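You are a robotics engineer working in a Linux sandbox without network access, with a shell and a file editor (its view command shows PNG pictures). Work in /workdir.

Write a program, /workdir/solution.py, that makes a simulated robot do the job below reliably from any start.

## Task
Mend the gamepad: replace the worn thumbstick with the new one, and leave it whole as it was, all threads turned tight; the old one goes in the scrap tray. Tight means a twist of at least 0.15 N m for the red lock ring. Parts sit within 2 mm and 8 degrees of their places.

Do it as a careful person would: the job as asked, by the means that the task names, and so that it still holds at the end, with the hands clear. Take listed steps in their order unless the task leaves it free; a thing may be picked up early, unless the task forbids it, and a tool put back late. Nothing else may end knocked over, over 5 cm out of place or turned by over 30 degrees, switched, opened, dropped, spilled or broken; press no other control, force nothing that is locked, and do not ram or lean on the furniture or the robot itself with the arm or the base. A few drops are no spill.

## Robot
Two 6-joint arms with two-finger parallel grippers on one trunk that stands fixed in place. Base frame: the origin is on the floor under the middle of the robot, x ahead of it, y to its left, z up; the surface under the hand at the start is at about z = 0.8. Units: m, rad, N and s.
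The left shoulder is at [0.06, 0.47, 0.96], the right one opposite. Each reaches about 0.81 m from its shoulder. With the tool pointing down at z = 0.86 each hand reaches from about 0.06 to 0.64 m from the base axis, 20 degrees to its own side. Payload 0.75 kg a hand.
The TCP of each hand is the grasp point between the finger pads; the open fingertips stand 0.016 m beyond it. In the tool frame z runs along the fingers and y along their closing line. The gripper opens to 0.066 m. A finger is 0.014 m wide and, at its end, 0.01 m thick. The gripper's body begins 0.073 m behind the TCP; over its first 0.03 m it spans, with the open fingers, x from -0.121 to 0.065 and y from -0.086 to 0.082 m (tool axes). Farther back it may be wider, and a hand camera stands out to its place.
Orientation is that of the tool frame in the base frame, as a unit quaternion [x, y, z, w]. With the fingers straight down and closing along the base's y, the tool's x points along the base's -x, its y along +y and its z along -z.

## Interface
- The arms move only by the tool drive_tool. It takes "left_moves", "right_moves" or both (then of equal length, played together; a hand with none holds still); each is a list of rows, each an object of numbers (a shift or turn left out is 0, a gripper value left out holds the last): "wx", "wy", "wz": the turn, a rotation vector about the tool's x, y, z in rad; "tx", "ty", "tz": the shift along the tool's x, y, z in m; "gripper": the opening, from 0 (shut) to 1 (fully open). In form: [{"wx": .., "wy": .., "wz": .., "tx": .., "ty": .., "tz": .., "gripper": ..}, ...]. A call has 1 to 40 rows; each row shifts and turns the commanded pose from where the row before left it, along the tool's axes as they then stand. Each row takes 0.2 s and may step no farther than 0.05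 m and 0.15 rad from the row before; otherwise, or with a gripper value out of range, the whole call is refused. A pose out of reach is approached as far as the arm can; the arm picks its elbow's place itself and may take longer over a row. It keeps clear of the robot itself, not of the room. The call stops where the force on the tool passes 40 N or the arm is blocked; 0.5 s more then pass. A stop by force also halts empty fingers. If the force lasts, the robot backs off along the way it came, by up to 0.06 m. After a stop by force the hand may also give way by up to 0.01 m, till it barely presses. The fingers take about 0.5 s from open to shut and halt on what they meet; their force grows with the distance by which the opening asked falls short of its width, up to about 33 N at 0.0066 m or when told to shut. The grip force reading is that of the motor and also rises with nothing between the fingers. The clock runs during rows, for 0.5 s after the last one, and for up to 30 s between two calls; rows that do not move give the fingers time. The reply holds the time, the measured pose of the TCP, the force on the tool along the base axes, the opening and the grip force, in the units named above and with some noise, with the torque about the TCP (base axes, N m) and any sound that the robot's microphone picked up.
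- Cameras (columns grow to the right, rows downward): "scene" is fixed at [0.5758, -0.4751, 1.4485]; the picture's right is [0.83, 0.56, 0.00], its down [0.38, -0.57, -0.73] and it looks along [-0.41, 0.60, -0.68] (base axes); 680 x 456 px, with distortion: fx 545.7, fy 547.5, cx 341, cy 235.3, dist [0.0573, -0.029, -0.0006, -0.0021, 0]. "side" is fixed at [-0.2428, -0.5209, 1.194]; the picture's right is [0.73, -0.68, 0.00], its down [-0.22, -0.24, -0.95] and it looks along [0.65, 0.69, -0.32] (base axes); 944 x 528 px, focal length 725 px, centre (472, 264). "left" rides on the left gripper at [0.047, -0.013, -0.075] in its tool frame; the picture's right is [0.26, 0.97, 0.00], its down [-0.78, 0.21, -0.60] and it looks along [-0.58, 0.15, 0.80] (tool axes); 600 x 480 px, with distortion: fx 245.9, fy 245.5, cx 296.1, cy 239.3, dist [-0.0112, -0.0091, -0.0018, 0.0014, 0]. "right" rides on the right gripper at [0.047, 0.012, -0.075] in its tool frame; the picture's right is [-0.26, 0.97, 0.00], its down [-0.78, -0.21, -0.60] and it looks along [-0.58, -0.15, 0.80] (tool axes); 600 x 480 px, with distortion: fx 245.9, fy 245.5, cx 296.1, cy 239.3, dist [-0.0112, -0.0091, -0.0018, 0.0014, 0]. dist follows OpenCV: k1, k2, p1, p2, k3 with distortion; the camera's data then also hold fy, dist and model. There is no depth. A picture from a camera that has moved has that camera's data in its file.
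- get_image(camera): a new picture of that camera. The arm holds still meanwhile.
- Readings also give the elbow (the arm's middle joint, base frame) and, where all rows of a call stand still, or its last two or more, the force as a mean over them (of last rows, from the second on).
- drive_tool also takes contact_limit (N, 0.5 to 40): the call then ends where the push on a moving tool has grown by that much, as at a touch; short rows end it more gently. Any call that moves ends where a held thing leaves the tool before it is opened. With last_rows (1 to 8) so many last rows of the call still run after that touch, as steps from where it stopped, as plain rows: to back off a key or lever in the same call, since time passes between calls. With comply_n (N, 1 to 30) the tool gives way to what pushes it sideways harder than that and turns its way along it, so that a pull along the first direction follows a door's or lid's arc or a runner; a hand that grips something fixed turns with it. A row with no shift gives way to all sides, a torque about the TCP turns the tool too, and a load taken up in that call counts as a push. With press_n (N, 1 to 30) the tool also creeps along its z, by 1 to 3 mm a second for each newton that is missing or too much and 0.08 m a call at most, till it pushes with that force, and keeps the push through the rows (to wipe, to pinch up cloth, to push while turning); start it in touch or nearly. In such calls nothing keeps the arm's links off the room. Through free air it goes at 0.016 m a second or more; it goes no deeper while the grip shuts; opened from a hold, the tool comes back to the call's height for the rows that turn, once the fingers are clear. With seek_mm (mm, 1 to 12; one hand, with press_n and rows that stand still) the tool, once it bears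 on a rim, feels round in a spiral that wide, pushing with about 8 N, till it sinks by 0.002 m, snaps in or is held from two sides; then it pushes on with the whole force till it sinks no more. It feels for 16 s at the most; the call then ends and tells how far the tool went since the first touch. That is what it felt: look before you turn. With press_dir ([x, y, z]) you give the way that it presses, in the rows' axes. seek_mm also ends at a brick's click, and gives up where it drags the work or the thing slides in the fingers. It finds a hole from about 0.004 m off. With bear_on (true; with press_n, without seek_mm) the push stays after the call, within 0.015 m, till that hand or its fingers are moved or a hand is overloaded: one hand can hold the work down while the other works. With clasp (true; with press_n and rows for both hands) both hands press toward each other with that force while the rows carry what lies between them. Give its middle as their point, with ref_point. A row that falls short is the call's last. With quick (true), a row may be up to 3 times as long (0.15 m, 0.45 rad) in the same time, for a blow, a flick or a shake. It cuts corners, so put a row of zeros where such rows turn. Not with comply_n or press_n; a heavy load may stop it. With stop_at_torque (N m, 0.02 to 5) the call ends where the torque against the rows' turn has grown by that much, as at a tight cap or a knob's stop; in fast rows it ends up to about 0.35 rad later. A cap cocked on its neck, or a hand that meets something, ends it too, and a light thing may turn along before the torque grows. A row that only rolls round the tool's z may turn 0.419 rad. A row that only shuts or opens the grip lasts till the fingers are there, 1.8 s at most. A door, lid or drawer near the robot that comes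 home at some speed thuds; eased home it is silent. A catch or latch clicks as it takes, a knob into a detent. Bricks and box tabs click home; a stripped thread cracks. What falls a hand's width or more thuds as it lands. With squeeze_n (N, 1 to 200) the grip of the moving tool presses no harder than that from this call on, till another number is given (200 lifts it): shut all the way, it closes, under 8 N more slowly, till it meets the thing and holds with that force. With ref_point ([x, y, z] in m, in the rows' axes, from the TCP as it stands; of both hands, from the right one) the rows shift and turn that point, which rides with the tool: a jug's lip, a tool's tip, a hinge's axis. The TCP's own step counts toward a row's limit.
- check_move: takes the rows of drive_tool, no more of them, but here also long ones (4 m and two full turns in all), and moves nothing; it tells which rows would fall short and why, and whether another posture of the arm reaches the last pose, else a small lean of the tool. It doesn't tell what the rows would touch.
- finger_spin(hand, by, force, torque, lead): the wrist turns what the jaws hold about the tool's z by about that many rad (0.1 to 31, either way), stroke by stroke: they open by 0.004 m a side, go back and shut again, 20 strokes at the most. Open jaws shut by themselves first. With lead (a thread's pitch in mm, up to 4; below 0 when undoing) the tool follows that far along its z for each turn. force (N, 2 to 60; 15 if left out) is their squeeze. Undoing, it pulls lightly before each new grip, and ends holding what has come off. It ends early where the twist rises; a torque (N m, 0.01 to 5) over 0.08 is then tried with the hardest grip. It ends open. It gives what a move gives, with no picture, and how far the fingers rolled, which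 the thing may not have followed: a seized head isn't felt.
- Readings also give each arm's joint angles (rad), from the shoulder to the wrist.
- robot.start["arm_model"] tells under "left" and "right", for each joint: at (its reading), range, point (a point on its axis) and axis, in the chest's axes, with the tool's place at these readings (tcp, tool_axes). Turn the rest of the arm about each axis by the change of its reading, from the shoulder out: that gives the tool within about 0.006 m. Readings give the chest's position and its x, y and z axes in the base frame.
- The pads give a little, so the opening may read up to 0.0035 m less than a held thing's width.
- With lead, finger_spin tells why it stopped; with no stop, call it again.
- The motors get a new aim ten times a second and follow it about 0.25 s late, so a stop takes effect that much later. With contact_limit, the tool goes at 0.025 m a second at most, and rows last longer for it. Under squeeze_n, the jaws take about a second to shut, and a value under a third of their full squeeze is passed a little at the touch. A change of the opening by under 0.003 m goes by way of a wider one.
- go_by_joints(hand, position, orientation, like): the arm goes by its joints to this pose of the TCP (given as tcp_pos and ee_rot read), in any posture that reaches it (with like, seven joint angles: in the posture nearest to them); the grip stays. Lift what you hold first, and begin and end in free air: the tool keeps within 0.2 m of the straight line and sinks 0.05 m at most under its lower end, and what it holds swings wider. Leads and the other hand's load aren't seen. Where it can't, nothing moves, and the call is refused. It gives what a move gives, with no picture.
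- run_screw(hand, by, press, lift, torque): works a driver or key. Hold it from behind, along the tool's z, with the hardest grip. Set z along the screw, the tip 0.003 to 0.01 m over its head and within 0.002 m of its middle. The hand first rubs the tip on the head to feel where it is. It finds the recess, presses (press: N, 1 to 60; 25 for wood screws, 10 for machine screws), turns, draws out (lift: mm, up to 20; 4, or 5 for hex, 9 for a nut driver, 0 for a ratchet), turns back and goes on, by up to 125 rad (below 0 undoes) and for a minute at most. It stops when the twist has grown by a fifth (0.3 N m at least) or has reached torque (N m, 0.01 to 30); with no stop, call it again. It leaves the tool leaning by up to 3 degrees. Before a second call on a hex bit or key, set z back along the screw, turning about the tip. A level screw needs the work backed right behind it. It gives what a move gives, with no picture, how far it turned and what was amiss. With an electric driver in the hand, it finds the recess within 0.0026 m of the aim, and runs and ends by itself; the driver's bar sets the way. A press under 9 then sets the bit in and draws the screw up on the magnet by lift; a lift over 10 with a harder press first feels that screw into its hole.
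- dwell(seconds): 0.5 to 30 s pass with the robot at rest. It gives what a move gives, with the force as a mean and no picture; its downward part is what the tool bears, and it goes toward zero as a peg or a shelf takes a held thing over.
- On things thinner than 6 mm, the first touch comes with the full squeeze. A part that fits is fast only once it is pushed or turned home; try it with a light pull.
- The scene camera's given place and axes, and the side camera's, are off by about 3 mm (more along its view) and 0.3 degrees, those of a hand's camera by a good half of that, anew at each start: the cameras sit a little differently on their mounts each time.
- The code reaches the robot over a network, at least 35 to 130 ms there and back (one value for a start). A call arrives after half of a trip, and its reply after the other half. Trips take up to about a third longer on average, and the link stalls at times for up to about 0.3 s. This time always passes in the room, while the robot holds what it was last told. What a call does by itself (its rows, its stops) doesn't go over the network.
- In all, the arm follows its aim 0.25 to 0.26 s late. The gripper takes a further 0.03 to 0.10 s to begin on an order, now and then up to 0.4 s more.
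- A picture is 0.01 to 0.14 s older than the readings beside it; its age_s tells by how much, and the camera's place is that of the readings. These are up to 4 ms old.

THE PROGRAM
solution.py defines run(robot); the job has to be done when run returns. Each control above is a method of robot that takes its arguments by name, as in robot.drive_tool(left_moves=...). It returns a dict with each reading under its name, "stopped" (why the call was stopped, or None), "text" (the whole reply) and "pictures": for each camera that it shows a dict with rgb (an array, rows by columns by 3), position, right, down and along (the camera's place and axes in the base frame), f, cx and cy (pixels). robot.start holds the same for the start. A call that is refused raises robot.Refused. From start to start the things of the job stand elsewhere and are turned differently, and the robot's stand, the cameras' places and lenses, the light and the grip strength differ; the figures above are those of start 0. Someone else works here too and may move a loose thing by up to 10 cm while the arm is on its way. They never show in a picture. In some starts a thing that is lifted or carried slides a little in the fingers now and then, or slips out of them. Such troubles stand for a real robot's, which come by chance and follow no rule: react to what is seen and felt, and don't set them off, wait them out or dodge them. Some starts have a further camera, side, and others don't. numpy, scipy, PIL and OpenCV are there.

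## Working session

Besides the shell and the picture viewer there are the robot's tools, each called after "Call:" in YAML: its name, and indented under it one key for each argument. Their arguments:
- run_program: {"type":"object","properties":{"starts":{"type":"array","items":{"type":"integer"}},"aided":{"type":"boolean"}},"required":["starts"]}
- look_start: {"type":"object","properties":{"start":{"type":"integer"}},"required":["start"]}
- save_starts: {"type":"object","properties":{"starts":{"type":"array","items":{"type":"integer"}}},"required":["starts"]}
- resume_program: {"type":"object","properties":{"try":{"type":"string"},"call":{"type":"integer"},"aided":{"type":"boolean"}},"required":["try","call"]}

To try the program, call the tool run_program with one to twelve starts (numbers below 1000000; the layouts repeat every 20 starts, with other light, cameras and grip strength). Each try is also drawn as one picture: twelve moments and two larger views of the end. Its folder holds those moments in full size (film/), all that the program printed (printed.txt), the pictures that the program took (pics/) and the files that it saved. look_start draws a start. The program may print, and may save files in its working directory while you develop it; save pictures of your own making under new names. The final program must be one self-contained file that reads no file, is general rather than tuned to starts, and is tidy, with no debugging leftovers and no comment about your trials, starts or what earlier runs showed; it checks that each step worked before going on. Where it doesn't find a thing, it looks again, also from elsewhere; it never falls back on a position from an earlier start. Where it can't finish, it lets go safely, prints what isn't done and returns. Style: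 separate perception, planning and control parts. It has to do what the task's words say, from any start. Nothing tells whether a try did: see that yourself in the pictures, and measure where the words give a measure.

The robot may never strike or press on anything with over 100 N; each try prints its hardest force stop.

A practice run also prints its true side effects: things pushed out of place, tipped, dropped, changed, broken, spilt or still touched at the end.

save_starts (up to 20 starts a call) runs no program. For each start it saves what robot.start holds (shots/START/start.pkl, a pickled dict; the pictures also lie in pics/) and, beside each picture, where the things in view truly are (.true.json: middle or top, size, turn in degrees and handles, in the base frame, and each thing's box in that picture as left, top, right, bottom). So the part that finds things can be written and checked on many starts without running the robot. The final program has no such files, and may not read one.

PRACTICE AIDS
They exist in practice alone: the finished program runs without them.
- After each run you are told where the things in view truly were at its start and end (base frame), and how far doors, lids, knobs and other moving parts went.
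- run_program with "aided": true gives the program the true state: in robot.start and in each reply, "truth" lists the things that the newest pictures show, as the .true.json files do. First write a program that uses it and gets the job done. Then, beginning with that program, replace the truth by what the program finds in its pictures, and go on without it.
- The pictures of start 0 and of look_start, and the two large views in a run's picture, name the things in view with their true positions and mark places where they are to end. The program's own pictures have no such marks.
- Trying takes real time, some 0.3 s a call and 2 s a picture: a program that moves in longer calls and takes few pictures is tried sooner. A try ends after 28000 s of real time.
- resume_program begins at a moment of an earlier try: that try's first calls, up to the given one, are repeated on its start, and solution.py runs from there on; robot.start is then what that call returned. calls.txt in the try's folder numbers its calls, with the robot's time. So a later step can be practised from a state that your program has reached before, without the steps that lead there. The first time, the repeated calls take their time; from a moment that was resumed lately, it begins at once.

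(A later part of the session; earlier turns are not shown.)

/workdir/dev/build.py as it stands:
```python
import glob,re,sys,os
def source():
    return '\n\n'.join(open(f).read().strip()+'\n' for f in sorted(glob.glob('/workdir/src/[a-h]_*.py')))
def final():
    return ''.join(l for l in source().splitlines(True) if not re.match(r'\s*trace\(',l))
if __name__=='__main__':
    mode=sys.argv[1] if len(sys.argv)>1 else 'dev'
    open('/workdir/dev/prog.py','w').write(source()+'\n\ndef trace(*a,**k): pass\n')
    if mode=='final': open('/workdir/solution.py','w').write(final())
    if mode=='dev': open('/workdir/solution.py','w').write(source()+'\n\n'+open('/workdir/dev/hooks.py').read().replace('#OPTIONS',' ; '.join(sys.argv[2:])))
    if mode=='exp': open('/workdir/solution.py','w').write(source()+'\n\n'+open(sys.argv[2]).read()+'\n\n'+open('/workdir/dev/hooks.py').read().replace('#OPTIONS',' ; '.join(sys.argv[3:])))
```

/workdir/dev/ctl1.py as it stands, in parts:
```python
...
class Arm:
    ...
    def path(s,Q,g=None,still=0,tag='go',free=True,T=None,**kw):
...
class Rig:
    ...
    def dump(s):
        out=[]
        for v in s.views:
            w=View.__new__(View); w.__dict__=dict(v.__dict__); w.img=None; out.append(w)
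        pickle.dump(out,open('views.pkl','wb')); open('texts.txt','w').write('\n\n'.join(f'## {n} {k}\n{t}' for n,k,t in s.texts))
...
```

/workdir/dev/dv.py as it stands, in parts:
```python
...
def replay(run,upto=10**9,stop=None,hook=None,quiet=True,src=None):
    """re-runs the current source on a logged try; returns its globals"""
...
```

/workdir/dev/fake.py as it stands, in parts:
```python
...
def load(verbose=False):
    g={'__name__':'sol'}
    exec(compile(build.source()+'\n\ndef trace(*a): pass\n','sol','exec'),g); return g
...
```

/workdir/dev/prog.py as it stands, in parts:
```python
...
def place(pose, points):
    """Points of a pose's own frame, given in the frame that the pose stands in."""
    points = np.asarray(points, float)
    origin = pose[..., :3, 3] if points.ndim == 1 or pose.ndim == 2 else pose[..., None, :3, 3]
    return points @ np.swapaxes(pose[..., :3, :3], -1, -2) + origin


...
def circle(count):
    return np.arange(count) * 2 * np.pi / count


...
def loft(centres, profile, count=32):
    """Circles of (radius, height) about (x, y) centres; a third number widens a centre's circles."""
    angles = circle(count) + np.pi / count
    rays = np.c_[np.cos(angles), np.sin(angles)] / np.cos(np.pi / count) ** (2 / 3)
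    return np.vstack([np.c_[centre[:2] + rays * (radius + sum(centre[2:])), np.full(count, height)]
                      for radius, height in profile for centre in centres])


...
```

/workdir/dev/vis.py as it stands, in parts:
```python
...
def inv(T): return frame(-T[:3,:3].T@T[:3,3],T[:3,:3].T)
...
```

```bash
cd /workdir; cat src/d_planning.py; cat dev/hooks.py; cat dev/tr.sh; cat dev/dv.py
```

```text
# ======================================================================================
# Planning
# ======================================================================================

JOINTS = [0, 1, 3, 4, 5, 6]       # the readings of the joints that move
FULL_OPENING = 66.3
DOWN = turn(Y, np.pi)             # the tool with its fingers straight down
FINGERTIP = np.array([3.5, 0.0, 16.0])
SPARE = 13.0                      # how much wider than a thing the fingers are opened
LINK_MASSES = np.array([0, 0.5, 1.0, 0.3, 0.5, 0.6, 0.3])   # rough shares, at the joints and the tool


def skin(boxes, spacing):
    """Points all over the faces of boxes given as (x0, x1, y0, y1, z0, z1)."""
    points = []
    for limits in np.reshape(boxes, (-1, 3, 2)):
        grid = lattice(*[np.linspace(low, high, int((high - low) / spacing) + 2) for low, high in limits])
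        points.append(grid[((grid == limits[:, 0]) | (grid == limits[:, 1])).any(-1)])
    return np.vstack(points)


PALM = skin([(-36, 36, -76, 76, -102, -72), (-112, -30, -25, 25, -138, -85),
             (30, 65, -28, 28, -95, -68), (-35, 35, -35, 35, -215, -100)], 18)
FINGER = np.vstack([skin([(-2, 9, 0, 4, 11, 16), (-5, 11, 0, 7, 3, 11), (-8, 13, 0, 11, -6, 3)], 5),
                    skin([(-12, 16, 0, 16, -16, -6), (-18, 19, 0, 22, -28, -16), (-27, 33, 0, 25, -72, -28)], 12)])


def hand_points(opening):
    finger = FINGER + (0, opening / 2, 0)
    return np.vstack([PALM, finger, finger * (1, -1, 1)])


class Linkage:
    """An arm's ideal chain, as the motors read it, and a calibration of where it truly is."""

    # Likely sizes of the errors: the base's pose, the joints' zeros, their sag, the tool's place.
    ERRORS = np.r_[8, 8, 4, 0.002, 0.002, 0.01, [0.03] * 3, [0.06] * 3, 1e-6, 2e-5, 3e-5, 1e-4, 1e-4, 1e-6, 2, 2, 2]

    def __init__(self, start, side):
        model = start["arm_model"][side]
        at, point = np.array(model["at"])[JOINTS], 1e3 * np.array(model["point"])[JOINTS]
        self.root = from_axes(start["chest position"], start["chest axes"]) @ frame(point[1])
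        self.limits = np.array(model["range"])[JOINTS]
        self.sense = np.sign(model["axis"][0][2])
        self.upper = (point[2] - point[1]) @ (turn(Z, self.sense * at[0]) @ turn(Y, at[1]))[:3, :3]
        self.fore, self.hand = norm(point[4] - point[2]), norm(1e3 * np.array(model["tcp"]) - point[4])
        self.base, self.errors = np.eye(4), np.zeros(len(self.ERRORS))

    def links(self, q):
        """The frames of the six joints and of the tool, in the robot's base frame."""
        steps = (turn(Z, self.sense * q[..., 0]), turn(Y, q[..., 1]), frame(self.upper) @ turn(Y, q[..., 2]),
                 frame(self.fore * UP) @ turn(Z, self.sense * q[..., 3]), turn(Y, q[..., 4]),
                 turn(Z, self.sense * q[..., 5]), frame(self.hand * UP))
        frames = [self.root]
        for step in steps:
            frames.append(frames[-1] @ step)
        return np.stack(frames[1:], -3)

    def axes(self, links):
        return np.stack([links[..., j, :3, Y] if j in (1, 2, 4) else self.sense * links[..., j, :3, Z] for j in range(6)], -2)

    def jacobian(self, q):
        links = self.links(q)
        axes = self.axes(links)
        return np.vstack([np.cross(axes, links[6, :3, 3] - links[:6, :3, 3]).T, axes.T])

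    def read_pose(self, q):
        return self.links(q)[..., 6, :, :]

    def read_joints(self, pose, q, trust=1.0):
        """Coarsely read joint angles, sharpened with the pose that was read beside them."""
        own, weights = self.read_pose(q), np.repeat([1e-2, 1.0], 3)
        miss = np.r_[pose[:3, 3] - own[:3, 3], untwist(pose @ inv(own))[3:]] * weights
        slopes = self.jacobian(q) * weights[:, None]
        return q + np.linalg.solve(slopes.T @ slopes + trust * np.eye(6), slopes.T @ miss)

    def slack(self, q):
        """How far the true joints lie from their readings: a fixed part and sag under the weight."""
        links = self.links(q)
        levers = links[..., None, :, :3, 3] - links[..., :6, None, :3, 3]
        moments = (levers * np.triu(np.tile(LINK_MASSES, (6, 1)))[..., None]).sum(-2)
        return self.errors[6:12] + self.errors[12:18] * (self.axes(links) * np.cross(UP, moments)).sum(-1)

    def true_links(self, q):
        links = twist(self.errors) @ self.base @ self.links(q + self.slack(q))
        links[..., 6, :, :] = links[..., 6, :, :] @ frame(self.errors[18:])
        return links

    def pose(self, q):
        """Where the tool truly is in the world."""
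        return self.true_links(q)[..., 6, :, :]

    def solve(self, pose):
        """The readings at which the tool has a world pose, with the elbow up and the wrist unflipped."""
        local = inv(twist(self.errors) @ self.base @ self.root) @ pose @ frame(-self.errors[18:])
        wrist = place(local, -self.hand * UP)
        upper, crook = norm(self.upper), np.arctan2(self.upper[0], self.upper[2])
        bend = np.arccos(np.clip(((wrist ** 2).sum(-1) - upper ** 2 - self.fore ** 2) / (2 * upper * self.fore), -1, 1))
        swing = np.arctan2(wrist[..., 1], wrist[..., 0])
        pitch = np.arctan2(norm(wrist[..., :2], axis=-1), wrist[..., 2]) - crook \
            - np.arctan2(self.fore * np.sin(bend), upper + self.fore * np.cos(bend))
        rest = turn(Y, -pitch - bend - crook) @ turn(Z, -swing) @ local
        q = np.stack([self.sense * swing, pitch, bend + crook, self.sense * np.arctan2(rest[..., 1, 2], rest[..., 0, 2]),
                      slant(rest), self.sense * np.arctan2(rest[..., 2, 1], -rest[..., 2, 0])], -1)
        return q - self.slack(q - self.slack(q - self.errors[6:12]))

    def strain(self, pose):
        """How awkward the arm's posture is at a pose; infinite where it is out of reach."""
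        q = self.solve(pose)
        margin = np.minimum(q - self.limits[:, 0], self.limits[:, 1] - q).min(-1)
        bend = q[..., 2] + self.errors[8] - np.arctan2(self.upper[0], self.upper[2])
        cost = 2 * np.maximum(0, 0.6 - bend) + np.maximum(0, 0.5 - q[..., 4]) + np.maximum(0, 0.4 - margin) \
            + 0.2 * np.maximum(0, abs(q[..., 3]) - 1.2)
        return np.where((margin > 0.12) & (bend > 0.25) & (q[..., 4] > 0.25), cost, np.inf)

    def surface(self, q, points):
        """World points on the hand, given in the tool frame, and along the underside of the forearm."""
        links = self.true_links(q)
        share = np.linspace(0, 1, 12)[:, None]
        forearm = links[..., 2, None, :3, 3] * (1 - share) + links[..., 4, None, :3, 3] * share - 40 * UP
        return np.concatenate([place(links[..., 6, :, :], points), forearm], -2)

    def calibrate(self, sightings):
        """Fits the errors to pairs of readings and tool poses seen against the gamepad."""
        q, seen = (np.array(column) for column in zip(*sightings))
        corners = box((-45, 45), (-75, 75), (15, 45))

        def misses(scaled):
            self.errors = scaled * self.ERRORS
            return np.r_[(place(self.pose(q) @ inv(seen), corners) - corners).ravel() / 0.8, scaled]

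        self.errors = least_squares(misses, self.errors / self.ERRORS).x * self.ERRORS


def tool_poses(point, leans=(0, 12, 24, 36, 48, 60, 70)):
    """Tool poses at a point, leaning every way and turned every way about the fingers."""
    lean, way, spin = np.array([(lean * DEG, way, spin) for lean in leans
                                for way in circle(12 if lean else 1) for spin in circle(12)]).T
    return frame(point) @ turn(Z, way) @ turn(Y, lean) @ turn(Z, spin - way) @ DOWN


def lean_of(pose):
    return np.pi - slant(pose)


Grips = namedtuple("Grips", "poses costs width")     # tool poses in a thing's own frame


def upright_grips(spins, width, tip_height):
    """Grips from straight above, with the wrist on the thing's axis."""
    return Grips(frame((tip_height + FINGERTIP[2]) * UP) @ turn(Z, np.array(spins)) @ DOWN, np.zeros(len(spins)), width)


def stick_grips(by_cap):
    """Grips on two faces of a stick's body or on its cap, leaning about the closing line."""
    lean, spin = lattice(np.array([0, 15, -15, 30, -30, 45, -45, 55, -55]) * DEG, circle(4)).reshape(-1, 2).T
    level, beyond = (np.full(len(lean), 36.0), 8.0) if by_cap else (17 + 5 * abs(np.sin(lean)), 0.0)
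    poses = frame(level[:, None] * UP) @ turn(Z, spin) @ turn(Y, lean) @ DOWN @ frame(beyond * UP - FINGERTIP)
    return Grips(poses, 0.5 * abs(lean), 19.5)


def tray_places(stick):
    """Poses of a stick on the middle of the tray's floor, and their costs."""
    stances = tool_poses((0, 0, 0), (0, 20, 40, 55)) @ DOWN @ frame(-stick.middle)
    lowest = place(stances, stick.points)[..., 2].min(-1)
    return frame((TRAY_FLOOR - lowest)[:, None] * UP) @ stances, 0.5 * slant(stances)


def holding_stances(points):
    """Poses of the shut hand, leaning well over, in which its fingertips rest on one of the points."""
    stances = tool_poses((0, 0, 0), (30, 40, 48, 55)) @ frame(-FINGERTIP)
    lowest = place(stances, hand_points(0))[..., 2].min(-1)
    stances = (frame(-0.5 * lowest[:, None] * UP) @ stances)[lowest > -8]
    return (frame(points)[:, None] @ stances).reshape(-1, 4, 4)


def crowding(pose, opening, helpers):
    """Costs for poses of a helper's shut hand that come near a hand at a pose, or on its way up from there."""
    points = place(np.array([pose, raised(pose, 25)]), hand_points(opening)).reshape(-1, 3)
    gaps = cKDTree(points).query(place(helpers, hand_points(0)), distance_upper_bound=35)[0].min(-1)
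    return np.where(gaps > 12, np.maximum(0, 32 - gaps) / 6, np.inf)


class Room:
    """What stands on the table, as heights over a grid, and the distance to it from any point."""

    STEP = 3.0
    LOW, HIGH = np.array([-270.0, -450.0, 0.0]), np.array([330.0, 420.0, 180.0])
    TALL, SHORT = 126.0, 42.0         # heights assumed for things whose shape is not known

    def __init__(self):
        self.axes = [np.arange(low, high, self.STEP) for low, high in zip(self.LOW, self.HIGH)]
        self.floor = lattice(*self.axes[:2], [0.0])[:, :, 0]
        self.unknown = np.full(self.floor.shape[:2], self.TALL)
        self.bare = np.zeros(self.unknown.shape, bool)
        self.furnish([])

    def cells(self, points):
        index = np.round((points - self.LOW) / self.STEP).astype(int)
        return tuple(np.clip(index[..., i], 0, len(axis) - 1) for i, axis in enumerate(self.axes))

    def heights(self, bodies):
        """The top of the bodies over each cell, found by looking down from far above."""
        tops, far = np.zeros(self.unknown.shape), 1e6
        for solids, pose in bodies:
            for solid in solids:
                rows, columns = self.cells(place(pose, solid.points))[:2]
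                patch = np.s_[rows.min():rows.max() + 1, columns.min():columns.max() + 1]
                rays = (self.floor[patch].reshape(-1, 3) / far - UP) @ pose[:3, :3]
                depth = solid.depth(place(inv(pose), far * UP), rays).reshape(tops[patch].shape)
                tops[patch] = np.maximum(tops[patch], far - depth)
        return tops

    def chart(self, bare, bodies, height):
        """Notes the bare table; whatever else is on it, besides the bodies, is given a height."""
        table = cv2.fillConvexPoly(np.zeros(bare.shape, np.uint8), cv2.convexHull(cv2.findNonZero(np.uint8(bare))), 1)
        known = ndimage.binary_dilation(self.heights(bodies) > 0, iterations=4)
        clutter = ndimage.binary_opening(ndimage.binary_erosion(table, iterations=5) & ~bare & ~known, np.ones((3, 3)))
        self.unknown = height * clutter
        self.bare = ndimage.binary_erosion(table, iterations=9) & ~clutter

    def furnish(self, bodies):
        self.tops = np.maximum(self.unknown, self.heights(bodies))
        self.field = self.STEP * ndimage.distance_transform_edt(self.axes[2] + self.STEP / 2 > self.tops[..., None])

    def distance(self, points):
        """The distance of points from the things on the table; the table itself is not counted."""
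        return self.field[self.cells(points)] - self.STEP / 2 + np.maximum(0, points[..., 2] - self.HIGH[2])

    def free_places(self, thing):
        """Poses in which a thing can rest on bare table, and costs that favour room near the gamepad."""
        space = self.STEP * ndimage.distance_transform_edt(self.bare & (self.tops == 0))
        poses = (frame(self.floor[::4, ::4][space[::4, ::4] > 20])[:, None] @ turn(Z, circle(8))).reshape(-1, 4, 4)
        gaps = space[self.cells(place(poses, np.vstack([thing.points[::5], thing.points[::9] / 2])))[:2]].min(-1)
        costs = norm(poses[:, :2, 3] - WELL, axis=1) / 150 + np.maximum(0, 30 - gaps) / 15
        return poses[gaps > 10], costs[gaps > 10]
# ---- development hooks (not part of the final program)
import pickle as _pk, time as _tm, traceback as _tb, os as _os, glob as _gl
REPLAY=None; UPTO=0; OFFLINE=False; STOP=None
#OPTIONS
np.set_printoptions(precision=1, suppress=True, linewidth=200)
_run=run
def _pack(r):
    r=dict(r)
    if r.get('pictures'): r['pictures']={k:dict(p,rgb=cv2.imencode('.png',p['rgb'])[1]) for k,p in r['pictures'].items()}
    return r
def _unpack(r):
    r=dict(r)
    if r.get('pictures'): r['pictures']={k:dict(p,rgb=cv2.imdecode(p['rgb'],1)) for k,p in r['pictures'].items()}
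    return r
class EndOfLog(BaseException): pass
class Logged:
    def __init__(s,robot,old=None,upto=0):
        s.robot=robot; s.old=old; s.upto=upto; s.n=0; s.truth={}; s.warned=False
        s.Refused=robot.Refused if robot else type('Refused',(Exception,),{})
        s.start=_unpack(old[0][2]) if old else robot.start
        s.log=[('start',{},_pack(s.start))]; s.note(s.start)
    def note(s,r):
        for t in r.get('truth') or []: s.truth[t['name']]=t
        if 'left_tcp_pos' in r: s.last=r
    def __getattr__(s,name):
        def call(**kw):
            s.n+=1
            if s.old and s.n<=s.upto:
                if s.n>=len(s.old): raise EndOfLog()
                nm,okw,r=s.old[s.n]
                if nm!=name or (okw!=kw and not s.warned and not _same(okw,kw)):
                    s.warned=True; _say('REPLAY DIFFERS at',s.n,nm,name)
                    if nm!=name: raise EndOfLog()
                r=_unpack(r)
            elif s.robot is None: raise EndOfLog()
            else: r=getattr(s.robot,name)(**kw)
            s.log.append((name,kw,_pack(r))); s.note(r)
            if r.get('heard'): _say('HEARD',r['heard'])
            return r
        return call
def _same(a,b):
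    if isinstance(a,dict): return a.keys()==b.keys() and all(_same(a[k],b[k]) for k in a)
    if isinstance(a,list): return len(a)==len(b) and all(_same(x,y) for x,y in zip(a,b))
    return abs(a-b)<2e-5 if isinstance(a,float) else a==b
_L=None; _J=None; _OUT=None; _VIEWS=[]; _HOOK=None
def _fmt(x):
    if isinstance(x,(float,np.floating)): return f'{x:.2f}'
    if isinstance(x,np.ndarray) and x.shape==(4,4): return f'{x[:3,3]} h{heading(x)/DEG:.1f} s{slant(x)/DEG:.1f}'
    return str(x)
def _say(*a):
    print(_L.n,*map(_fmt,a),file=_OUT,flush=True)
def trace(kind,*a):
    global _J
    if _HOOK: _HOOK(kind,*a)
    if kind=='job': _J=a[0]
    elif kind=='view': a[0].n=_L.n; a[0].side=a[1].side; a[0].opening=a[1].opening; _VIEWS.append(a[0]) if OFFLINE else None; _say(' pic',a[1].side)
    elif kind=='move':
        arm,force,stopped=a; P=arm.pose; G=arm.linkage.pose(arm.goal); r=_L.last
        _say('  ',arm.side[0],P[:3,3],f'h{wrapped(heading(P)-np.pi)/DEG:.0f} l{lean_of(P)/DEG:.0f}','err',P[:3,3]-G[:3,3],'' if force is None else f'push{force:.0f}','F',np.array(r[arm.side+'_ft_force']),f'op{arm.opening:.1f}',stopped or '')
    elif kind=='truth':
        t=_L.truth.get({'cover':'black oval cover','lock ring':'red lock ring','gamepad':'white gamepad'}.get(a[0],a[0])); c=_L.start.get('truth') and [x for x in _L.start['truth'] if x['name']=='black oval cover']
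        if t and c: _say('TRUTH',a[0],(np.array(t['centre'])-np.r_[c[0]['centre'][:2],.8])*1e3,t['yaw']+90,t['tilt'])
    elif kind=='stage':
        _say('=====',*a)
        if STOP and a[0]==STOP: raise EndOfLog()
    else: _say(*a)
def run(robot):
    global _L,_OUT
    old=_pk.load(open(_gl.glob(f'/workdir/runs/{REPLAY}*/log.pkl')[0] if not REPLAY.endswith('.pkl') else REPLAY,'rb')) if REPLAY else None
    _L=Logged(robot,old,UPTO); _OUT=None if OFFLINE else open('trace.txt','w'); t0=_tm.time(); c0=_tm.process_time()
    try: _run(_L)
    except EndOfLog: pass
    except Exception:
        _tb.print_exc(); _tb.print_exc(file=_OUT) if _OUT else None
    if not OFFLINE:
        _pk.dump(_L.log,open('log.pkl','wb')); print('calls',_L.n,'pics',sum(l[0]=='get_image' for l in _L.log),'real',round(_tm.time()-t0),'cpu',round(_tm.process_time()-c0),'sim',_L.last['t'])
#!/bin/bash
# tr.sh run stage [m]  : key lines (or with moves) of a stage
f=$(ls -d /workdir/runs/$1*|head -1)/trace.txt
if [ "$3" = m ]; then awk -v s="$2" '/=====/{f=($3==s)} f' $f | grep -v ' pic ' | cut -c1-${4:-135}
else awk -v s="$2" '/=====/{if($3==s)f=1} f' $f | grep -E '=====|TRUTH|HEARD|drawn|offset|put |plan|TROUBLE|twist|pressed|find|Error' | cut -c1-130; fi
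import sys,pickle,glob,json,time
sys.path.insert(0,'/workdir/dev')
import prog
from prog import *
from vis import tile,save,truth
np.set_printoptions(precision=2, suppress=True, linewidth=190)
def start(i): return pickle.load(open(f'/workdir/shots/{i}/start.pkl','rb'))
def campose(p): return from_axes(p['position'],[p['right'],p['down'],p['along']])
def draw(view,solids,pose,others=(),sc=3,pad=20,gamma=.7,ground=WOOD):
    E=outline(view,solids,pose,others,ground)
    if len(E.points)<3: return view.rgb
    t,q=match(view,E,2); good=(norm(t-E.pixels,axis=1)<1)&(q>.5)
    lo=np.maximum(E.pixels.min(0).astype(int)-pad,0); hi=E.pixels.max(0).astype(int)+pad
    im=view.rgb[lo[1]:hi[1],lo[0]:hi[0]]; im=(255*(im/255.)**gamma).astype(np.uint8); im=cv2.resize(im,None,fx=sc,fy=sc,interpolation=cv2.INTER_CUBIC)
    for u,g in zip(E.pixels,good): cv2.circle(im,tuple(((u-lo+.5)*sc*8-4).astype(int)),8,(0,255,0) if g else (255,0,0),-1,cv2.LINE_AA,3)
    return im
def replay(run,upto=10**9,stop=None,hook=None,quiet=True,src=None):
    """re-runs the current source on a logged try; returns its globals"""
    import build,io,contextlib
    g={'__name__':'sol'}
    code=(src or build.source())+'\n\n'+open('/workdir/dev/hooks.py').read().replace('#OPTIONS',f'REPLAY={run!r}; UPTO={upto}; OFFLINE=True; STOP={stop!r}')
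    exec(compile(code,'sol','exec'),g); g['_HOOK']=hook
    buf=io.StringIO()
    with contextlib.redirect_stdout(buf if quiet else sys.stdout): g['run'](None)
    g['out']=buf.getvalue(); return g
```

```bash
cd /workdir; ls runs/034_start3 runs/034_start3/film; dev/tr.sh 034_start3 screw_ring m 150 | head -120
```

```text
runs/034_start3:
calls.txt
film
film.png
log.pkl
pics
printed.txt
solution.py
trace.txt

runs/034_start3/film:
00_0s.png
01_23s.png
02_75s.png
03_111s.png
04_143s.png
05_185s.png
06_232s.png
07_288s.png
08_362s.png
09_500s.png
10_628s.png
11_769s.png
343 ===== screw_ring
343 plan lock ring left 0.04 [-29.1 147.6  18.2] h-56.9 s179.5 [-1.5 25.7 55.2] h-89.6 s179.5
344    l [-30.5 146.   69.1] h123 l1 err [-1.4 -1.7  3.9]  F [0.4 0.3 1.9] op65.9 
345   fit lock ring 0.80 159 [-28.8 147.9  -1.6] h-177.8 s1.8 [-0.2 -0.1 -0.8 -1.1 -1.3 -0.9]
346    l [-28.8 147.4  40.8] h122 l2 err [-0.4 -0.1  1.4]  F [-1.7  0.6 -2.2] op65.9 
347   fit lock ring 0.83 168 [-29.  147.7  -1.4] h178.4 s0.6 [ 0.2  0.2  0.2  0.9  1.  -3.8]
348    l [-28.8 147.3  41. ] h122 l2 err [-0.4 -0.1  1.6] push0 F [-2.1  0.  -1.8] op56.9 
349    l [-28.9 146.4  30.6] h118 l0 err [ 0.1 -1.1  1. ]  F [ 4.4 -1.2 -1. ] op56.9 
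350    l [-30.5 148.   30.7] h118 l1 err [-1.5  0.4  0.1]  F [-1.9  1.1 -1.7] op56.9 
351    l [-29.2 147.   30.8] h118 l0 err [-0.2 -0.6  0.1]  F [ 3.2 -1.8 -1.6] op56.9 
352    l [-28.3 146.6  28.1] h119 l0 err [ 0.6 -1.1 -0.2] push-0 F [-1.1 -0.7  2.2] op56.9 
353    l [-29.3 146.8  25.2] h119 l1 err [-0.4 -0.8 -0.4] push-0 F [-3.3  2.6  1.1] op56.9 
354    l [-30.6 147.3  21.5] h119 l1 err [-1.8 -0.3 -1.2] push-0 F [-5.3  1.   2. ] op56.9 
355    l [-30.6 147.3  18.7] h119 l1 err [-1.8 -0.3 -0.3] push-0 F [-5.4  1.6  2.6] op56.9 
356    l [-29.9 147.2  17. ] h119 l1 err [-1.1 -0.4 -0.6] push-0 F [-5.2  0.6  2.4] op56.9 
357    l [-30.3 146.   17.3] h119 l1 err [-0.4 -1.2  0.2] push0 F [ 3.1 -0.9 -1. ] op56.9 
358    l [-29.3 146.4  17.1] h119 l1 err [-0.5 -1.3 -0.1]  F [ 3.9 -1.8 -1. ] op56.9 
359    l [-29.  146.9  17.2] h119 l1 err [-0.2 -0.8  0.1]  F [ 4.6 -2.1 -2. ] op56.9 
360    l [-29.1 148.1  17.4] h119 l1 err [-0.4  0.4  0.2]  F [ 0.9  1.5 -2.9] op56.9 
361    l [-29.4 147.6  17.5] h119 l1 err [-0.7 -0.1  0.3] push0 F [ 3.2 -0.8  0. ] op43.8 
361 TRUTH lock ring [-28. 147.   4.] 171.00 0
362    l [-29.8 147.   40.6] h119 l1 err [-0.4 -0.7  3.2]  F [-0.7 -0.2  0.5] op43.8 
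363    l [-30.  147.1  67.6] h119 l1 err [-0.3  0.1  2.9]  F [ 1.3 -0.6  1.6] op43.8 
364   fit lock ring 0.69 180 [-30.6 146.7  48.5] h-179.5 s1.7 [ 0.6 -1.  -0.2 -1.6 -1.4  2.3]
365    l [-2.8 25.7 80.3] h119 l2 err [-1.7 -0.1 -1. ]  F [-0.2 -0.7 -1.1] op43.8 
366   fit lock ring 0.66 173 [-2.2 24.4 63.1] h-179.5 s3.8 [-0.5  0.6  1.6  3.4  1.7 -0.1]
366   fit gamepad 0.91 486 [-0.8 -0.4 -0.1] h0.5 s0.2 [ 0.1 -0.2  0.2 -0.2  0.3  0.1]
367    l [-1.4 25.8 69.3] h119 l2 err [-0.7  0.5 -0.6]  F [-4.1  2.4 -2. ] op43.8 
368    l [-1.  25.4 69.8] h119 l2 err [-0.2  0.2  0.5]  F [-5.7  3.6 -0.8] op43.8 
369   fit lock ring 0.64 177 [-1.2 25.  51.9] h179.1 s0.8 [ 0.1 -0.1 -0.3 -0.8 -0.2 -1.4]
369   fit gamepad 0.89 528 [-1.  -0.4 -0.3] h0.4 s0.1 [-0.2  0.  -0.2 -0.   0.1 -0. ]
370    l [-0.3 26.  70.1] h120 l2 err [0.4 0.8 0.4]  F [-4.   3.8 -1.9] op43.8 
371    l [-0.3 25.1 70.4] h120 l2 err [ 0.4 -0.   0.3]  F [-0.5  1.3  0.1] op43.8 
372   fit lock ring 0.62 181 [-0.6 24.6 52.6] h178.9 s0.8 [ 0.1 -0.1 -0.1  0.   0.  -1.6]
372   fit gamepad 0.88 519 [-0.9 -0.5 -0.2] h0.4 s0.1 [ 0.  -0.2  0.1 -0.   0.1 -0. ]
373    l [-0.9 25.8 71.5] h122 l2 err [-0.5  0.9  1.1]  F [-4.5  4.5 -0.9] op43.8 
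374    l [-0.4 25.1 68.7] h122 l2 err [ 0.   0.2 -1.4]  F [ 0.9 -0.7  0. ] op43.8 
375    l [-0.5 25.  68.9] h122 l2 err [-0.1  0.1 -1.2]  F [-1.9  1.7 -1.8] op43.8 
376    l [-0.4 25.3 69.2] h122 l2 err [ 0.   0.4 -0.9]  F [ 0.9 -0.7 -0.7] op43.8 
377   fit lock ring 0.65 180 [-0.8 24.7 51.4] h178.7 s0.7 [-0.1  0.1  0.2  0.3  0.2 -1.8]
377   fit gamepad 0.88 526 [-1.1 -0.6 -0.3] h0.4 s0.1 [-0.2 -0.1 -0.1  0.   0.   0. ]
378    l [ 0.  25.2 69.3] h124 l2 err [0.6 0.4 0.3]  F [-5.6  3.6 -1. ] op43.8 
379    l [-0.1 25.2 69.4] h124 l2 err [0.5 0.3 0.1]  F [-1.4  0.8 -1.1] op43.8 
380    l [ 0.  25.1 69.5] h124 l2 err [0.6 0.2 0.1]  F [ 0.7 -0.1  0. ] op43.8 
381    l [ 0.  25.  69.6] h124 l2 err [0.6 0.1 0.1]  F [-0.2  1.1 -0.3] op43.8 
382    l [ 0.  25.  69.6] h124 l2 err [0.6 0.1 0. ]  F [ 0.3 -0.8 -0.6] op43.8 
383    l [ 0.1 24.8 69.5] h124 l2 err [ 0.7 -0.1 -0.2]  F [ 1.7 -2.   0.2] op43.8 
384    l [-1.2 26.  69.6] h124 l2 err [-0.6  1.1  0.1]  F [-0.9  0.1  0.2] op43.8 
385   fit lock ring 0.61 176 [-2.  25.2 52. ] h178.2 s1.4 [-0.1  0.1  0.  -0.1 -0.4 -2.3]
385   fit gamepad 0.88 535 [-1.1 -0.6 -0.1] h0.5 s0.1 [-0.1  0.   0.2 -0.  -0.1  0. ]
385 TRUTH lock ring [-1. 26. 57.] 176.00 2
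386    l [-1.3 25.8 64.1] h124 l3 err [-0.5  0.8 -3. ] push-0 F [-5.5  6.   1.8] op43.8 
387    l [-0.2 25.  59.9] h124 l3 err [ 0.5  0.1 -1.7] push-0 F [-3.4  2.9  2. ] op43.8 
388    l [ 0.3 24.2 56.4] h124 l3 err [ 1.  -0.6 -1. ] push-0 F [-0.5  1.5  2.5] op43.8 
389    l [ 0.3 24.3 56.3] h124 l3 err [-0.   0.  -0.1] push0 F [ 2.2 -2.4 -0.3] op43.8 
390    l [-0.2 25.6 56.4] h126 l1 err [ 0.9  0.2 -0. ]  F [ 2.7 -1.7 -0.6] op43.8 
391    l [-1.  25.8 56.3] h126 l1 err [ 0.   0.4 -0.1]  F [-0.3 -0.3 -1.5] op43.8 
392   fit lock ring 0.75 150 [-1.7 24.8 38.7] h-179.6 s0.1 [ 0.2 -0.1 -0.3 -0.   0.3 -0. ]
392   fit gamepad 0.87 572 [-1.2 -0.7 -0.1] h0.4 s0.1 [-0.  -0.2 -0.   0.   0.2 -0. ]
392 TRUTH lock ring [-1. 25. 43.] 178.00 1
393    l [-1.4 26.3 52.3] h126 l2 err [-0.8  1.3 -1.8] push-0 F [-5.5  3.4  1.1] op43.8 
394    l [-1.1 26.2 51.1] h126 l2 err [-0.5  1.2  1. ] push-0 F [-7.4  6.6  7.2] op43.8 
395    l [-0.8 26.1 51.2] h126 l2 err [-0.3  1.1  1. ] push-0 F [-7.2  6.9  6.6] op43.8 
396    l [-0.4 26.1 51.4] h126 l2 err [0.6 0.9 2.2] push-1 F [-2.4  4.5 10.1] op43.8 
397    l [-0.4 26.1 51.3] h126 l2 err [1.2 0.7 3.1] push-2 F [ 1.6  0.6 15.2] op43.8 
398    l [-0.4 26.1 51.3] h126 l1 err [1.7 0.4 4.1] push-3 F [-4.5  4.6 13. ] op43.8 
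399    l [-0.5 26.2 51.4] h126 l2 err [-0.   0.1  0.1] push0 F [-0.4 -0.1  0.2] op43.8 
400   fit lock ring 0.77 153 [-0.8 25.2 33.7] h-178.8 s0.8 [-0.1  0.1  0.   0.5  0.7  0.8]
400   fit gamepad 0.87 594 [-0.4 -0.9 -0.2] h0.5 s0.2 [ 0.7 -0.1 -0.1 -0.   0.   0.1]
400 put lock ring height 2.49 [ 0.2 -0.1 -2.5]
400 TRUTH lock ring [ 0. 26. 38.] 178.00 0
401    l [ 0.5 25.9 49.7] h-136 l2 err [2.  0.8 1.2] push-3 F [ 3.  -1.1  6.9] op43.8 
401 TRUTH lock ring [ 1. 26. 37.] -83.00 0
402    l [-0.9 25.4 47.7] h-137 l2 err [ 0.6  0.2 -0.9] push0 F [2.1 0.5 4.4] op52.0 
403    l [-0.3 24.9 63.7] h-137 l2 err [ 0.5 -0.5  1. ]  F [ 4.8 -3.   0. ] op51.7 
404    l [-0.7 24.8 64.1] h127 l2 err [-0.2 -0.7  0.5]  F [-2.4  2.1 -1.2] op51.7 
405    l [ 0.6 24.3 66.4] h126 l0 err [ 1.1 -0.9  0.5]  F [ 1.1 -2.  -1.1] op51.7 
406    l [-0.6 25.1 66.1] h126 l0 err [-0.1  0.  -0.3]  F [ 1.6 -0.7 -0.2] op51.7 
407   fit gamepad 0.88 607 [-1.2 -0.5  0. ] h-2.1 s0.1 [-0.8  0.4  0.2  0.1 -0.1 -2.6]
407   fit lock ring 0.88 143 [-0.4 25.6 32.4] h-87.6 s1.2 [ 0.3 -0.6  0.3  2.3 -3.1 -4.3]
407 offset 0.37 0.97 0.02
407 TRUTH lock ring [ 0. 26. 37.] -83.00 0
408    l [-0.5 26.6 61.9] h126 l1 err [-0.4  1.2 -1.6]  F [ 0.   0.9 -1.4] op51.7 
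409    l [-0.7 24.5 61.9] h126 l0 err [-0.6 -0.9  0. ]  F [ 2.  -1.4  0. ] op51.7 
410    l [-0.  25.3 62. ] h126 l0 err [ 0.1 -0.1  0.1]  F [ 0.7 -1.1  0.2] op51.7 
411    l [ 0.3 24.9 58.5] h126 l1 err [ 0.4 -0.5 -1. ] push-0 F [-2.3  1.6  3.3] op51.7 
412    l [-0.9 26.  53.1] h126 l1 err [-0.8  0.7 -3. ] push-0 F [-5.1  4.   0.5] op51.7 
413    l [-0.1 25.5 50. ] h126 l2 err [-0.2  0.2 -1.5] push-0 F [-6.5  4.3  2.7] op51.6 
414    l [ 0.2 25.2 50. ] h126 l1 err [ 0.3 -0.3 -0. ] push0 F [-1.6  1.8 -1.4] op51.7 
415    l [-0.1 25.  51.9] h125 l1 err [-0.2 -0.2  0.4]  F [-1.3 -0.5 -1.2] op51.7 
416    l [ 0.4 26.  51.8] h126 l1 err [0.3 0.7 0.3] push0 F [ 2.  -0.9 -0.3] op44.0 
416 TRUTH lock ring [ 1. 26. 37.] -83.00 0
417    l [ 1.  26.1 49.9] h-137 l2 err [2.  0.1 1.1] push-3 F [1.9 0.7 7.4] op44.0 
417 TRUTH lock ring [ 1. 26. 36.] 15.00 0
418    l [-0.2 26.4 47.7] h-137 l2 err [ 0.8  0.4 -1.1] push0 F [ 0.8 -1.6  6.3] op52.1 
419    l [ 0.7 25.7 62.7] h-137 l2 err [ 0.8 -0.8  0. ]  F [ 2.6 -1.1  0.6] op51.9 
420    l [ 0.7 25.5 63.2] h127 l2 err [ 0.2 -0.8  0.5]  F [ 2.  -0.9  0. ] op51.9 
421    l [ 0.5 25.5 66.1] h126 l1 err [0.2 0.2 0.6]  F [ 2.2 -1.6  1.5] op51.9 
422   fit gamepad 0.89 605 [-1.3 -0.1 -0.2] h-1.3 s0.1 [-0.1  0.4 -0.3  0.   0.   0.8]
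422   fit lock ring 0.89 143 [-0.9 26.1 31. ] h14.3 s1.1 [-1.3 -0.5  0.8 -3.5 -0.8  3.8]
422 offset 0.41 -0.18 0.02
422 TRUTH lock ring [ 0. 26. 36.] 16.00 0
423    l [-0.3 26.4 60.1] h126 l2 err [-0.2  0.6 -2.2]  F [ 0.4  0.4 -1.1] op51.9 
424    l [-0.  26.2 60.9] h126 l0 err [ 0.5  0.3 -1.3]  F [-0.2  0.1 -1.5] op51.9 
425    l [ 0.1 25.9 58.4] h126 l0 err [0.7 0.  0. ] push-0 F [-1.5  0.9  2.7] op51.9 
426    l [-0.7 25.5 54.6] h126 l1 err [-0.1 -0.4 -1.3] push-0 F [-2.7  2.5  1.8] op51.9 
427    l [-0.5 25.3 51.7] h126 l1 err [ 0.  -0.5 -0.4] push-0 F [-2.1  3.1  2.8] op51.9 
428    l [-0.5 25.5 50.5] h126 l1 err [-0.  -0.3  0.2] push-0 F [-1.3 -0.4  2.7] op51.9 
429    l [-0.5 25.5 50.4] h126 l1 err [ 0.   0.  -0.1] push0 F [-0.6 -0.1 -0.9] op51.9 
430    l [-0.1 26.2 50.7] h126 l1 err [0.4 0.7 0.2] push0 F [-2.6  1.8  0.2] op44.0 
430 TRUTH lock ring [ 0. 27. 36.] 16.00 0
431    l [-0.5 25.7 50.8] h21 l1 err [ 1.  -0.6  3.1] push-3 F [-2.   2.5  1.1] op43.9 stopped in row 15 (left hand): the torque grew by the amount as
432    l [-0.3 25.6 50.4] h20 l1 err [ 0.2 -0.1 -0.5] push0 F [ 5.3 -4.8  0.4] op43.9 
432 twist 0.24
433    l [-0.  25.9 50. ] h18 l1 err [ 0.2  0.4 -0.3] push0 F [ 6.1 -3.7 -0.6] op43.9 
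433 twist 0.19
434    l [-0.  26.1 50. ] h16 l1 err [0.  0.2 0. ] push0 F [ 6.5 -4.4  2. ] op43.9 
434 twist 0.21
435    l [ 0.  26.3 50.2] h14 l2 err [0.  0.2 0.2] push0 F [ 2.8 -1.9  1. ] op43.9 
435 twist 0.22
```

```bash
cd /workdir; sed -n '/^435/,/===== close/p' runs/034_start3/trace.txt | cut -c1-150 | head -40; ls runs/034_start3/pics | grep png | sed -n '60,110p' | tr '\n' ' '; grep -n ' pic ' runs/034_start3/trace.txt | awk '{print NR": "$0}' | sed -n '55,90p' | tr '\n' ';'
```

```text
435    l [ 0.  26.3 50.2] h14 l2 err [0.  0.2 0.2] push0 F [ 2.8 -1.9  1. ] op43.9 
435 twist 0.22
436    l [ 0.  26.3 50.3] h12 l2 err [-0.   0.1  0.1] push0 F [ 6.5 -4.2  2. ] op43.9 
436 twist 0.24
437    l [ 0.4 26.9 50.6] h10 l2 err [0.4 0.6 0.3] push0 F [ 3.9 -3.3  2.2] op43.9 
437 twist 0.15
438    l [ 0.2 27.  50.8] h8 l2 err [-0.2  0.1  0.2] push0 F [ 6.8 -4.9  1.5] op43.9 
438 twist 0.22
439    l [ 0.4 27.2 51. ] h6 l2 err [0.2 0.3 0.2] push0 F [ 4.3 -2.6 -0.7] op43.9 
439 twist 0.22
440    l [ 0.4 27.3 51.1] h4 l2 err [-0.1  0.2  0.1] push0 F [ 3.4 -3.1  1. ] op43.9 
440 twist 0.23
441    l [ 0.3 27.5 51.3] h2 l3 err [-0.1  0.1  0.2] push0 F [ 4.9 -4.9  2.1] op43.9 
441 twist 0.22
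442    l [ 0.4 27.6 51.3] h-0 l3 err [0.1 0.2 0.1] push0 F [ 4.2 -4.2  0.8] op43.9 
442 twist 0.24
443    l [ 0.5 27.6 51.6] h-2 l3 err [ 0.  -0.   0.2] push0 F [ 3.  -2.8  2.3] op43.9 
443 twist 0.31
444    l [ 0.2 27.5 51.7] h-1 l3 err [-0.3 -0.   0.1]  F [ 6.8 -5.1  1.9] op43.9 
445    l [ 0.2 27.5 51.8] h-1 l3 err [-0.3 -0.   0.2] push0 F [ 2.  -2.  -2.5] op51.5 
446    l [ 1.1 26.8 69.6] h0 l4 err [ 0.9 -0.8  2.9]  F [ 4.8 -4.1 -0.3] op51.5 
447  pic left
447   fit gamepad 0.95 482 [-0.3  0.5 -0. ] h-1.9 s0.4 [ 1.   0.6  0.2 -0.1 -0.5 -0.6]
447   fit lock ring 0.93 138 [ 0.8 26.6 30.3] h-119.1 s1.9 [ 0.6  0.  -1.9 -1.1  3.3 -5.4]
447 offset 0.51 -1.02 0.04
447 TRUTH lock ring [ 1. 26. 36.] 250.00 0
448    l [ 0.3 26.  69.2] h1 l4 err [-0.8 -1.1 -0.5]  F [ 3.5 -2.8 -1. ] op51.5 
448 ===== close_cover
362_left.png 367_left.png 382_left.png 385_left.png 387_left.png 405_left.png 407_left.png 410_left.png 414_left.png 419_left.png 427_left.png 434_left.png 442_left.png 450_left.png 466_left.png 492_left.png 496_left.png 499_left.png 512_left.png 515_left.png 523_left.png 526_left.png 528_left.png 532_left.png 544_left.png 546_left.png 548_left.png 551_left.png 556_left.png 559_left.png 563_left.png 578_left.png 55: 468:320  pic left;56: 475:323  pic left;57: 483:327  pic left;58: 504:342  pic left;59: 513:345  pic left;60: 516:347  pic left;61: 535:364  pic left;62: 538:366  pic left;63: 543:369  pic left;64: 548:372  pic left;65: 555:377  pic left;66: 565:385  pic left;67: 575:392  pic left;68: 586:400  pic left;69: 598:407  pic left;70: 619:422  pic left;71: 661:447  pic left;72: 671:451  pic left;73: 675:454  pic left;74: 690:467  pic left;75: 693:469  pic left;76: 703:477  pic left;77: 708:480  pic left;78: 712:482  pic left;79: 718:486  pic left;80: 733:498  pic left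;81: 737:500  pic left;82: 741:502  pic left;83: 745:504  pic left;84: 754:509  pic left;85: 762:512  pic left;86: 770:516  pic left;87: 791:531  pic left;
```

```bash
cd /workdir; cat > /tmp/v.py <<'E'
import cv2,numpy as np,sys
ims=[]
for n in ('427','434','466','442'):
    im=cv2.imread(f'runs/034_start3/pics/{n}_left.png'); im=(255*(im/255.)**.6).astype(np.uint8)
    ims.append(cv2.resize(im[100:400,100:500],None,fx=2,fy=2,interpolation=cv2.INTER_CUBIC))
cv2.imwrite('/tmp/a.png',np.vstack([np.hstack(ims[:2]),np.hstack(ims[2:])]))
E
python /tmp/v.py
```

```text
(no output)
```

View /tmp/a.png

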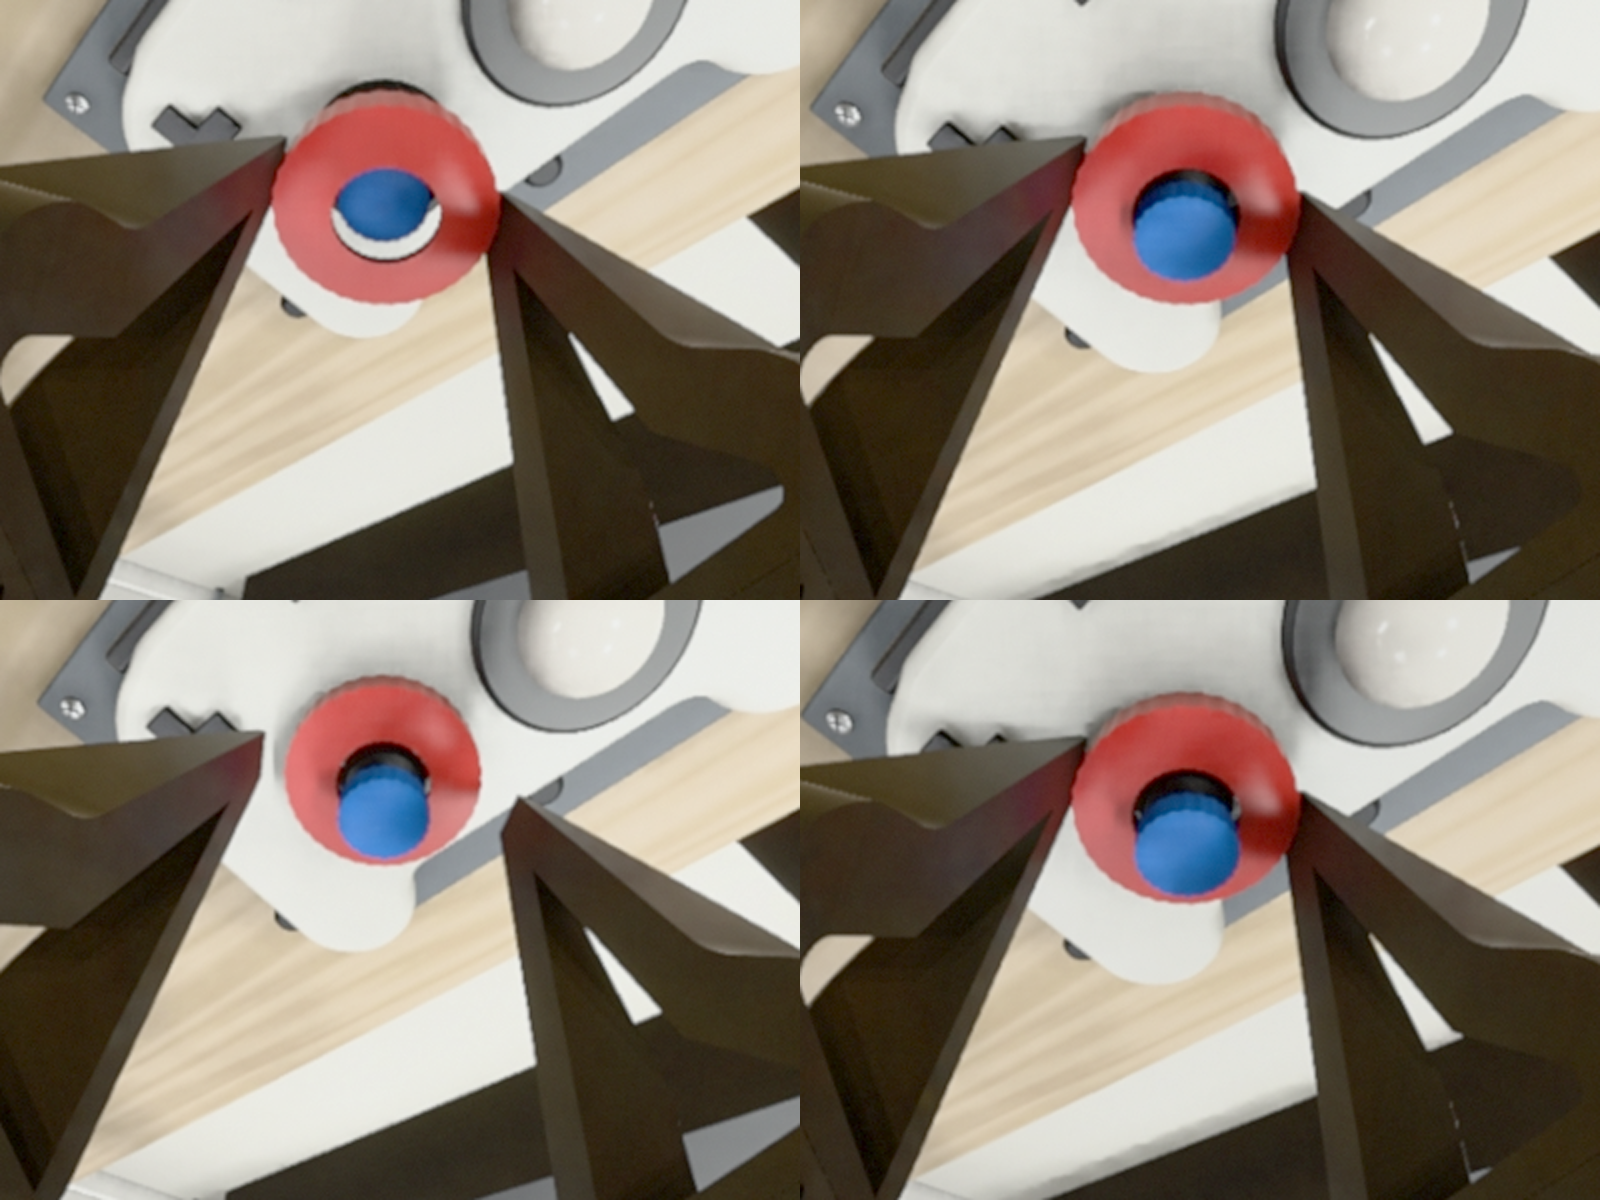

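```bash
cd /workdir; python dev/build.py lib; cat > /tmp/ret.py <<'E'
import sys; sys.path.insert(0,'/workdir/dev')
from dv import *
rec=[]
def hook(kind,*a):
    if kind=='view': rec.append([a[0],None])
    if kind=='note' and a[0]=='  fit' and a[1]=='gamepad': rec[-1][1]=a[4].copy()
g=replay('034_start3',hook=hook)
rec=[(v,p) for v,p in rec if p is not None]
out=[]
for v,p in rec:
    out.append(dict(n=v.n,rgb=v.rgb,pose=inv(p)@v.pose,focal=v.focal,centre=v.centre))
pickle.dump(out,open('/tmp/ret.pkl','wb'))
for o in out: print(o['n'],o['pose'][:3,3])
E
time python /tmp/ret.py
```

```text
21 [-120.8 -108.9   70.7]
37 [ 20.6 -28.6 230.8]
40 [  7.6 -53.7 151.9]
52 [ 11.8 -48.6 130.4]
54 [ 13.7 -50.6 139.7]
68 [ 11.3 -52.9 145.1]
92 [ 27.2  65.3 156.3]
94 [ 28.4  65.9 143.1]
110 [ 30.5  62.5 144. ]
121 [-41.1  47.  143.6]
137 [ 28.   65.4 143.8]
148 [ 38.   -8.3 135.4]
157 [ 37.   -8.2 150.1]
186 [-96.1 -48.7 122.6]
201 [ 17.7  38.  234.5]
205 [ 12.1  28.9 168. ]
215 [ 12.6  26.9 148.5]
217 [ 14.3  27.4 160.6]
221 [ 11.7  30.9 161.2]
283 [  9.8  14.4 164.4]
289 [ 13.3   5.5 148. ]
295 [ 12.9   5.5 147.6]
303 [ 12.8   6.9 146.7]
311 [ 12.7   4.8 147.9]
320 [ 13.5   3.8 138.1]
323 [ 14.5   3.2 171.9]
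327 [ 12.7 -20.7 175.1]
342 [ 12.5 -21.3 169.9]
366 [ 30.6  -7.5 158.4]
369 [ 34.5 -12.4 144.7]
372 [ 35.9 -11.8 145.4]
377 [ 37.2 -11.  143.8]
385 [ 37.7  -9.7 143.8]
392 [ 38.1  -6.7 132.1]
400 [ 38.4  -6.3 126.9]
407 [ 37.5  -5.7 142.6]
422 [ 40.   -6.7 141.5]
447 [-44.5  18.1 147.1]
469 [ 10.8 -48.  159.7]
477 [ 11.5 -48.7 148. ]
480 [ 12.3 -47.8 148.1]
482 [ 12.1 -47.5 148. ]
486 [ 11.8 -47.6 147.9]
498 [ 12.7 -47.3 139.3]
500 [ 12.7 -47.2 139.3]
502 [ 12.7 -47.2 139.4]
504 [ 12.6 -47.2 139.5]
509 [ 13.8 -47.  128.4]
512 [ 14.4 -47.1 153.7]
516 [ 10.9 -40.9 152.9]
531 [ 14.9 -40.8 156.2]
real	1m31.688s
user	1m46.815s
sys	0m13.834s
```

```bash
cd /workdir; cat > /tmp/ret2.py <<'E'
import sys; sys.path.insert(0,'/workdir/dev')
from dv import *
R=pickle.load(open('/tmp/ret.pkl','rb'))
ims=[]
for o in R:
    if o['n'] in (186,121,447,92,400,148):
        sc=5
        def px(P): l=place(inv(o['pose']),P); return l[:,:2]/l[:,2:]*o['focal']+o['centre']
        c=px(np.array([[0,-26,33.]]))[0]; lo=np.maximum((c-60).astype(int),0)
        im=o['rgb'][lo[1]:lo[1]+120,lo[0]:lo[0]+120]; im=(255*(im/255.)**.55).astype(np.uint8); im=cv2.resize(im,None,fx=sc,fy=sc,interpolation=cv2.INTER_CUBIC)
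        for z,col in ((31.1,(0,255,0)),(32.7,(255,0,0)),(35,(0,0,255))):
            for u in px(loft([(0,-26)],[(22.9,z)],24)): cv2.circle(im,tuple(((u-lo+.5)*sc*8-4).astype(int)),10,col,-1,cv2.LINE_AA,3)
        ims.append(cv2.copyMakeBorder(im,0,600-im.shape[0],0,600-im.shape[1],0))
cv2.imwrite('/tmp/a.png',np.vstack([np.hstack(ims[:3]),np.hstack(ims[3:])])[...,::-1])
E
python /tmp/ret2.py
```

```text
(no output)
```

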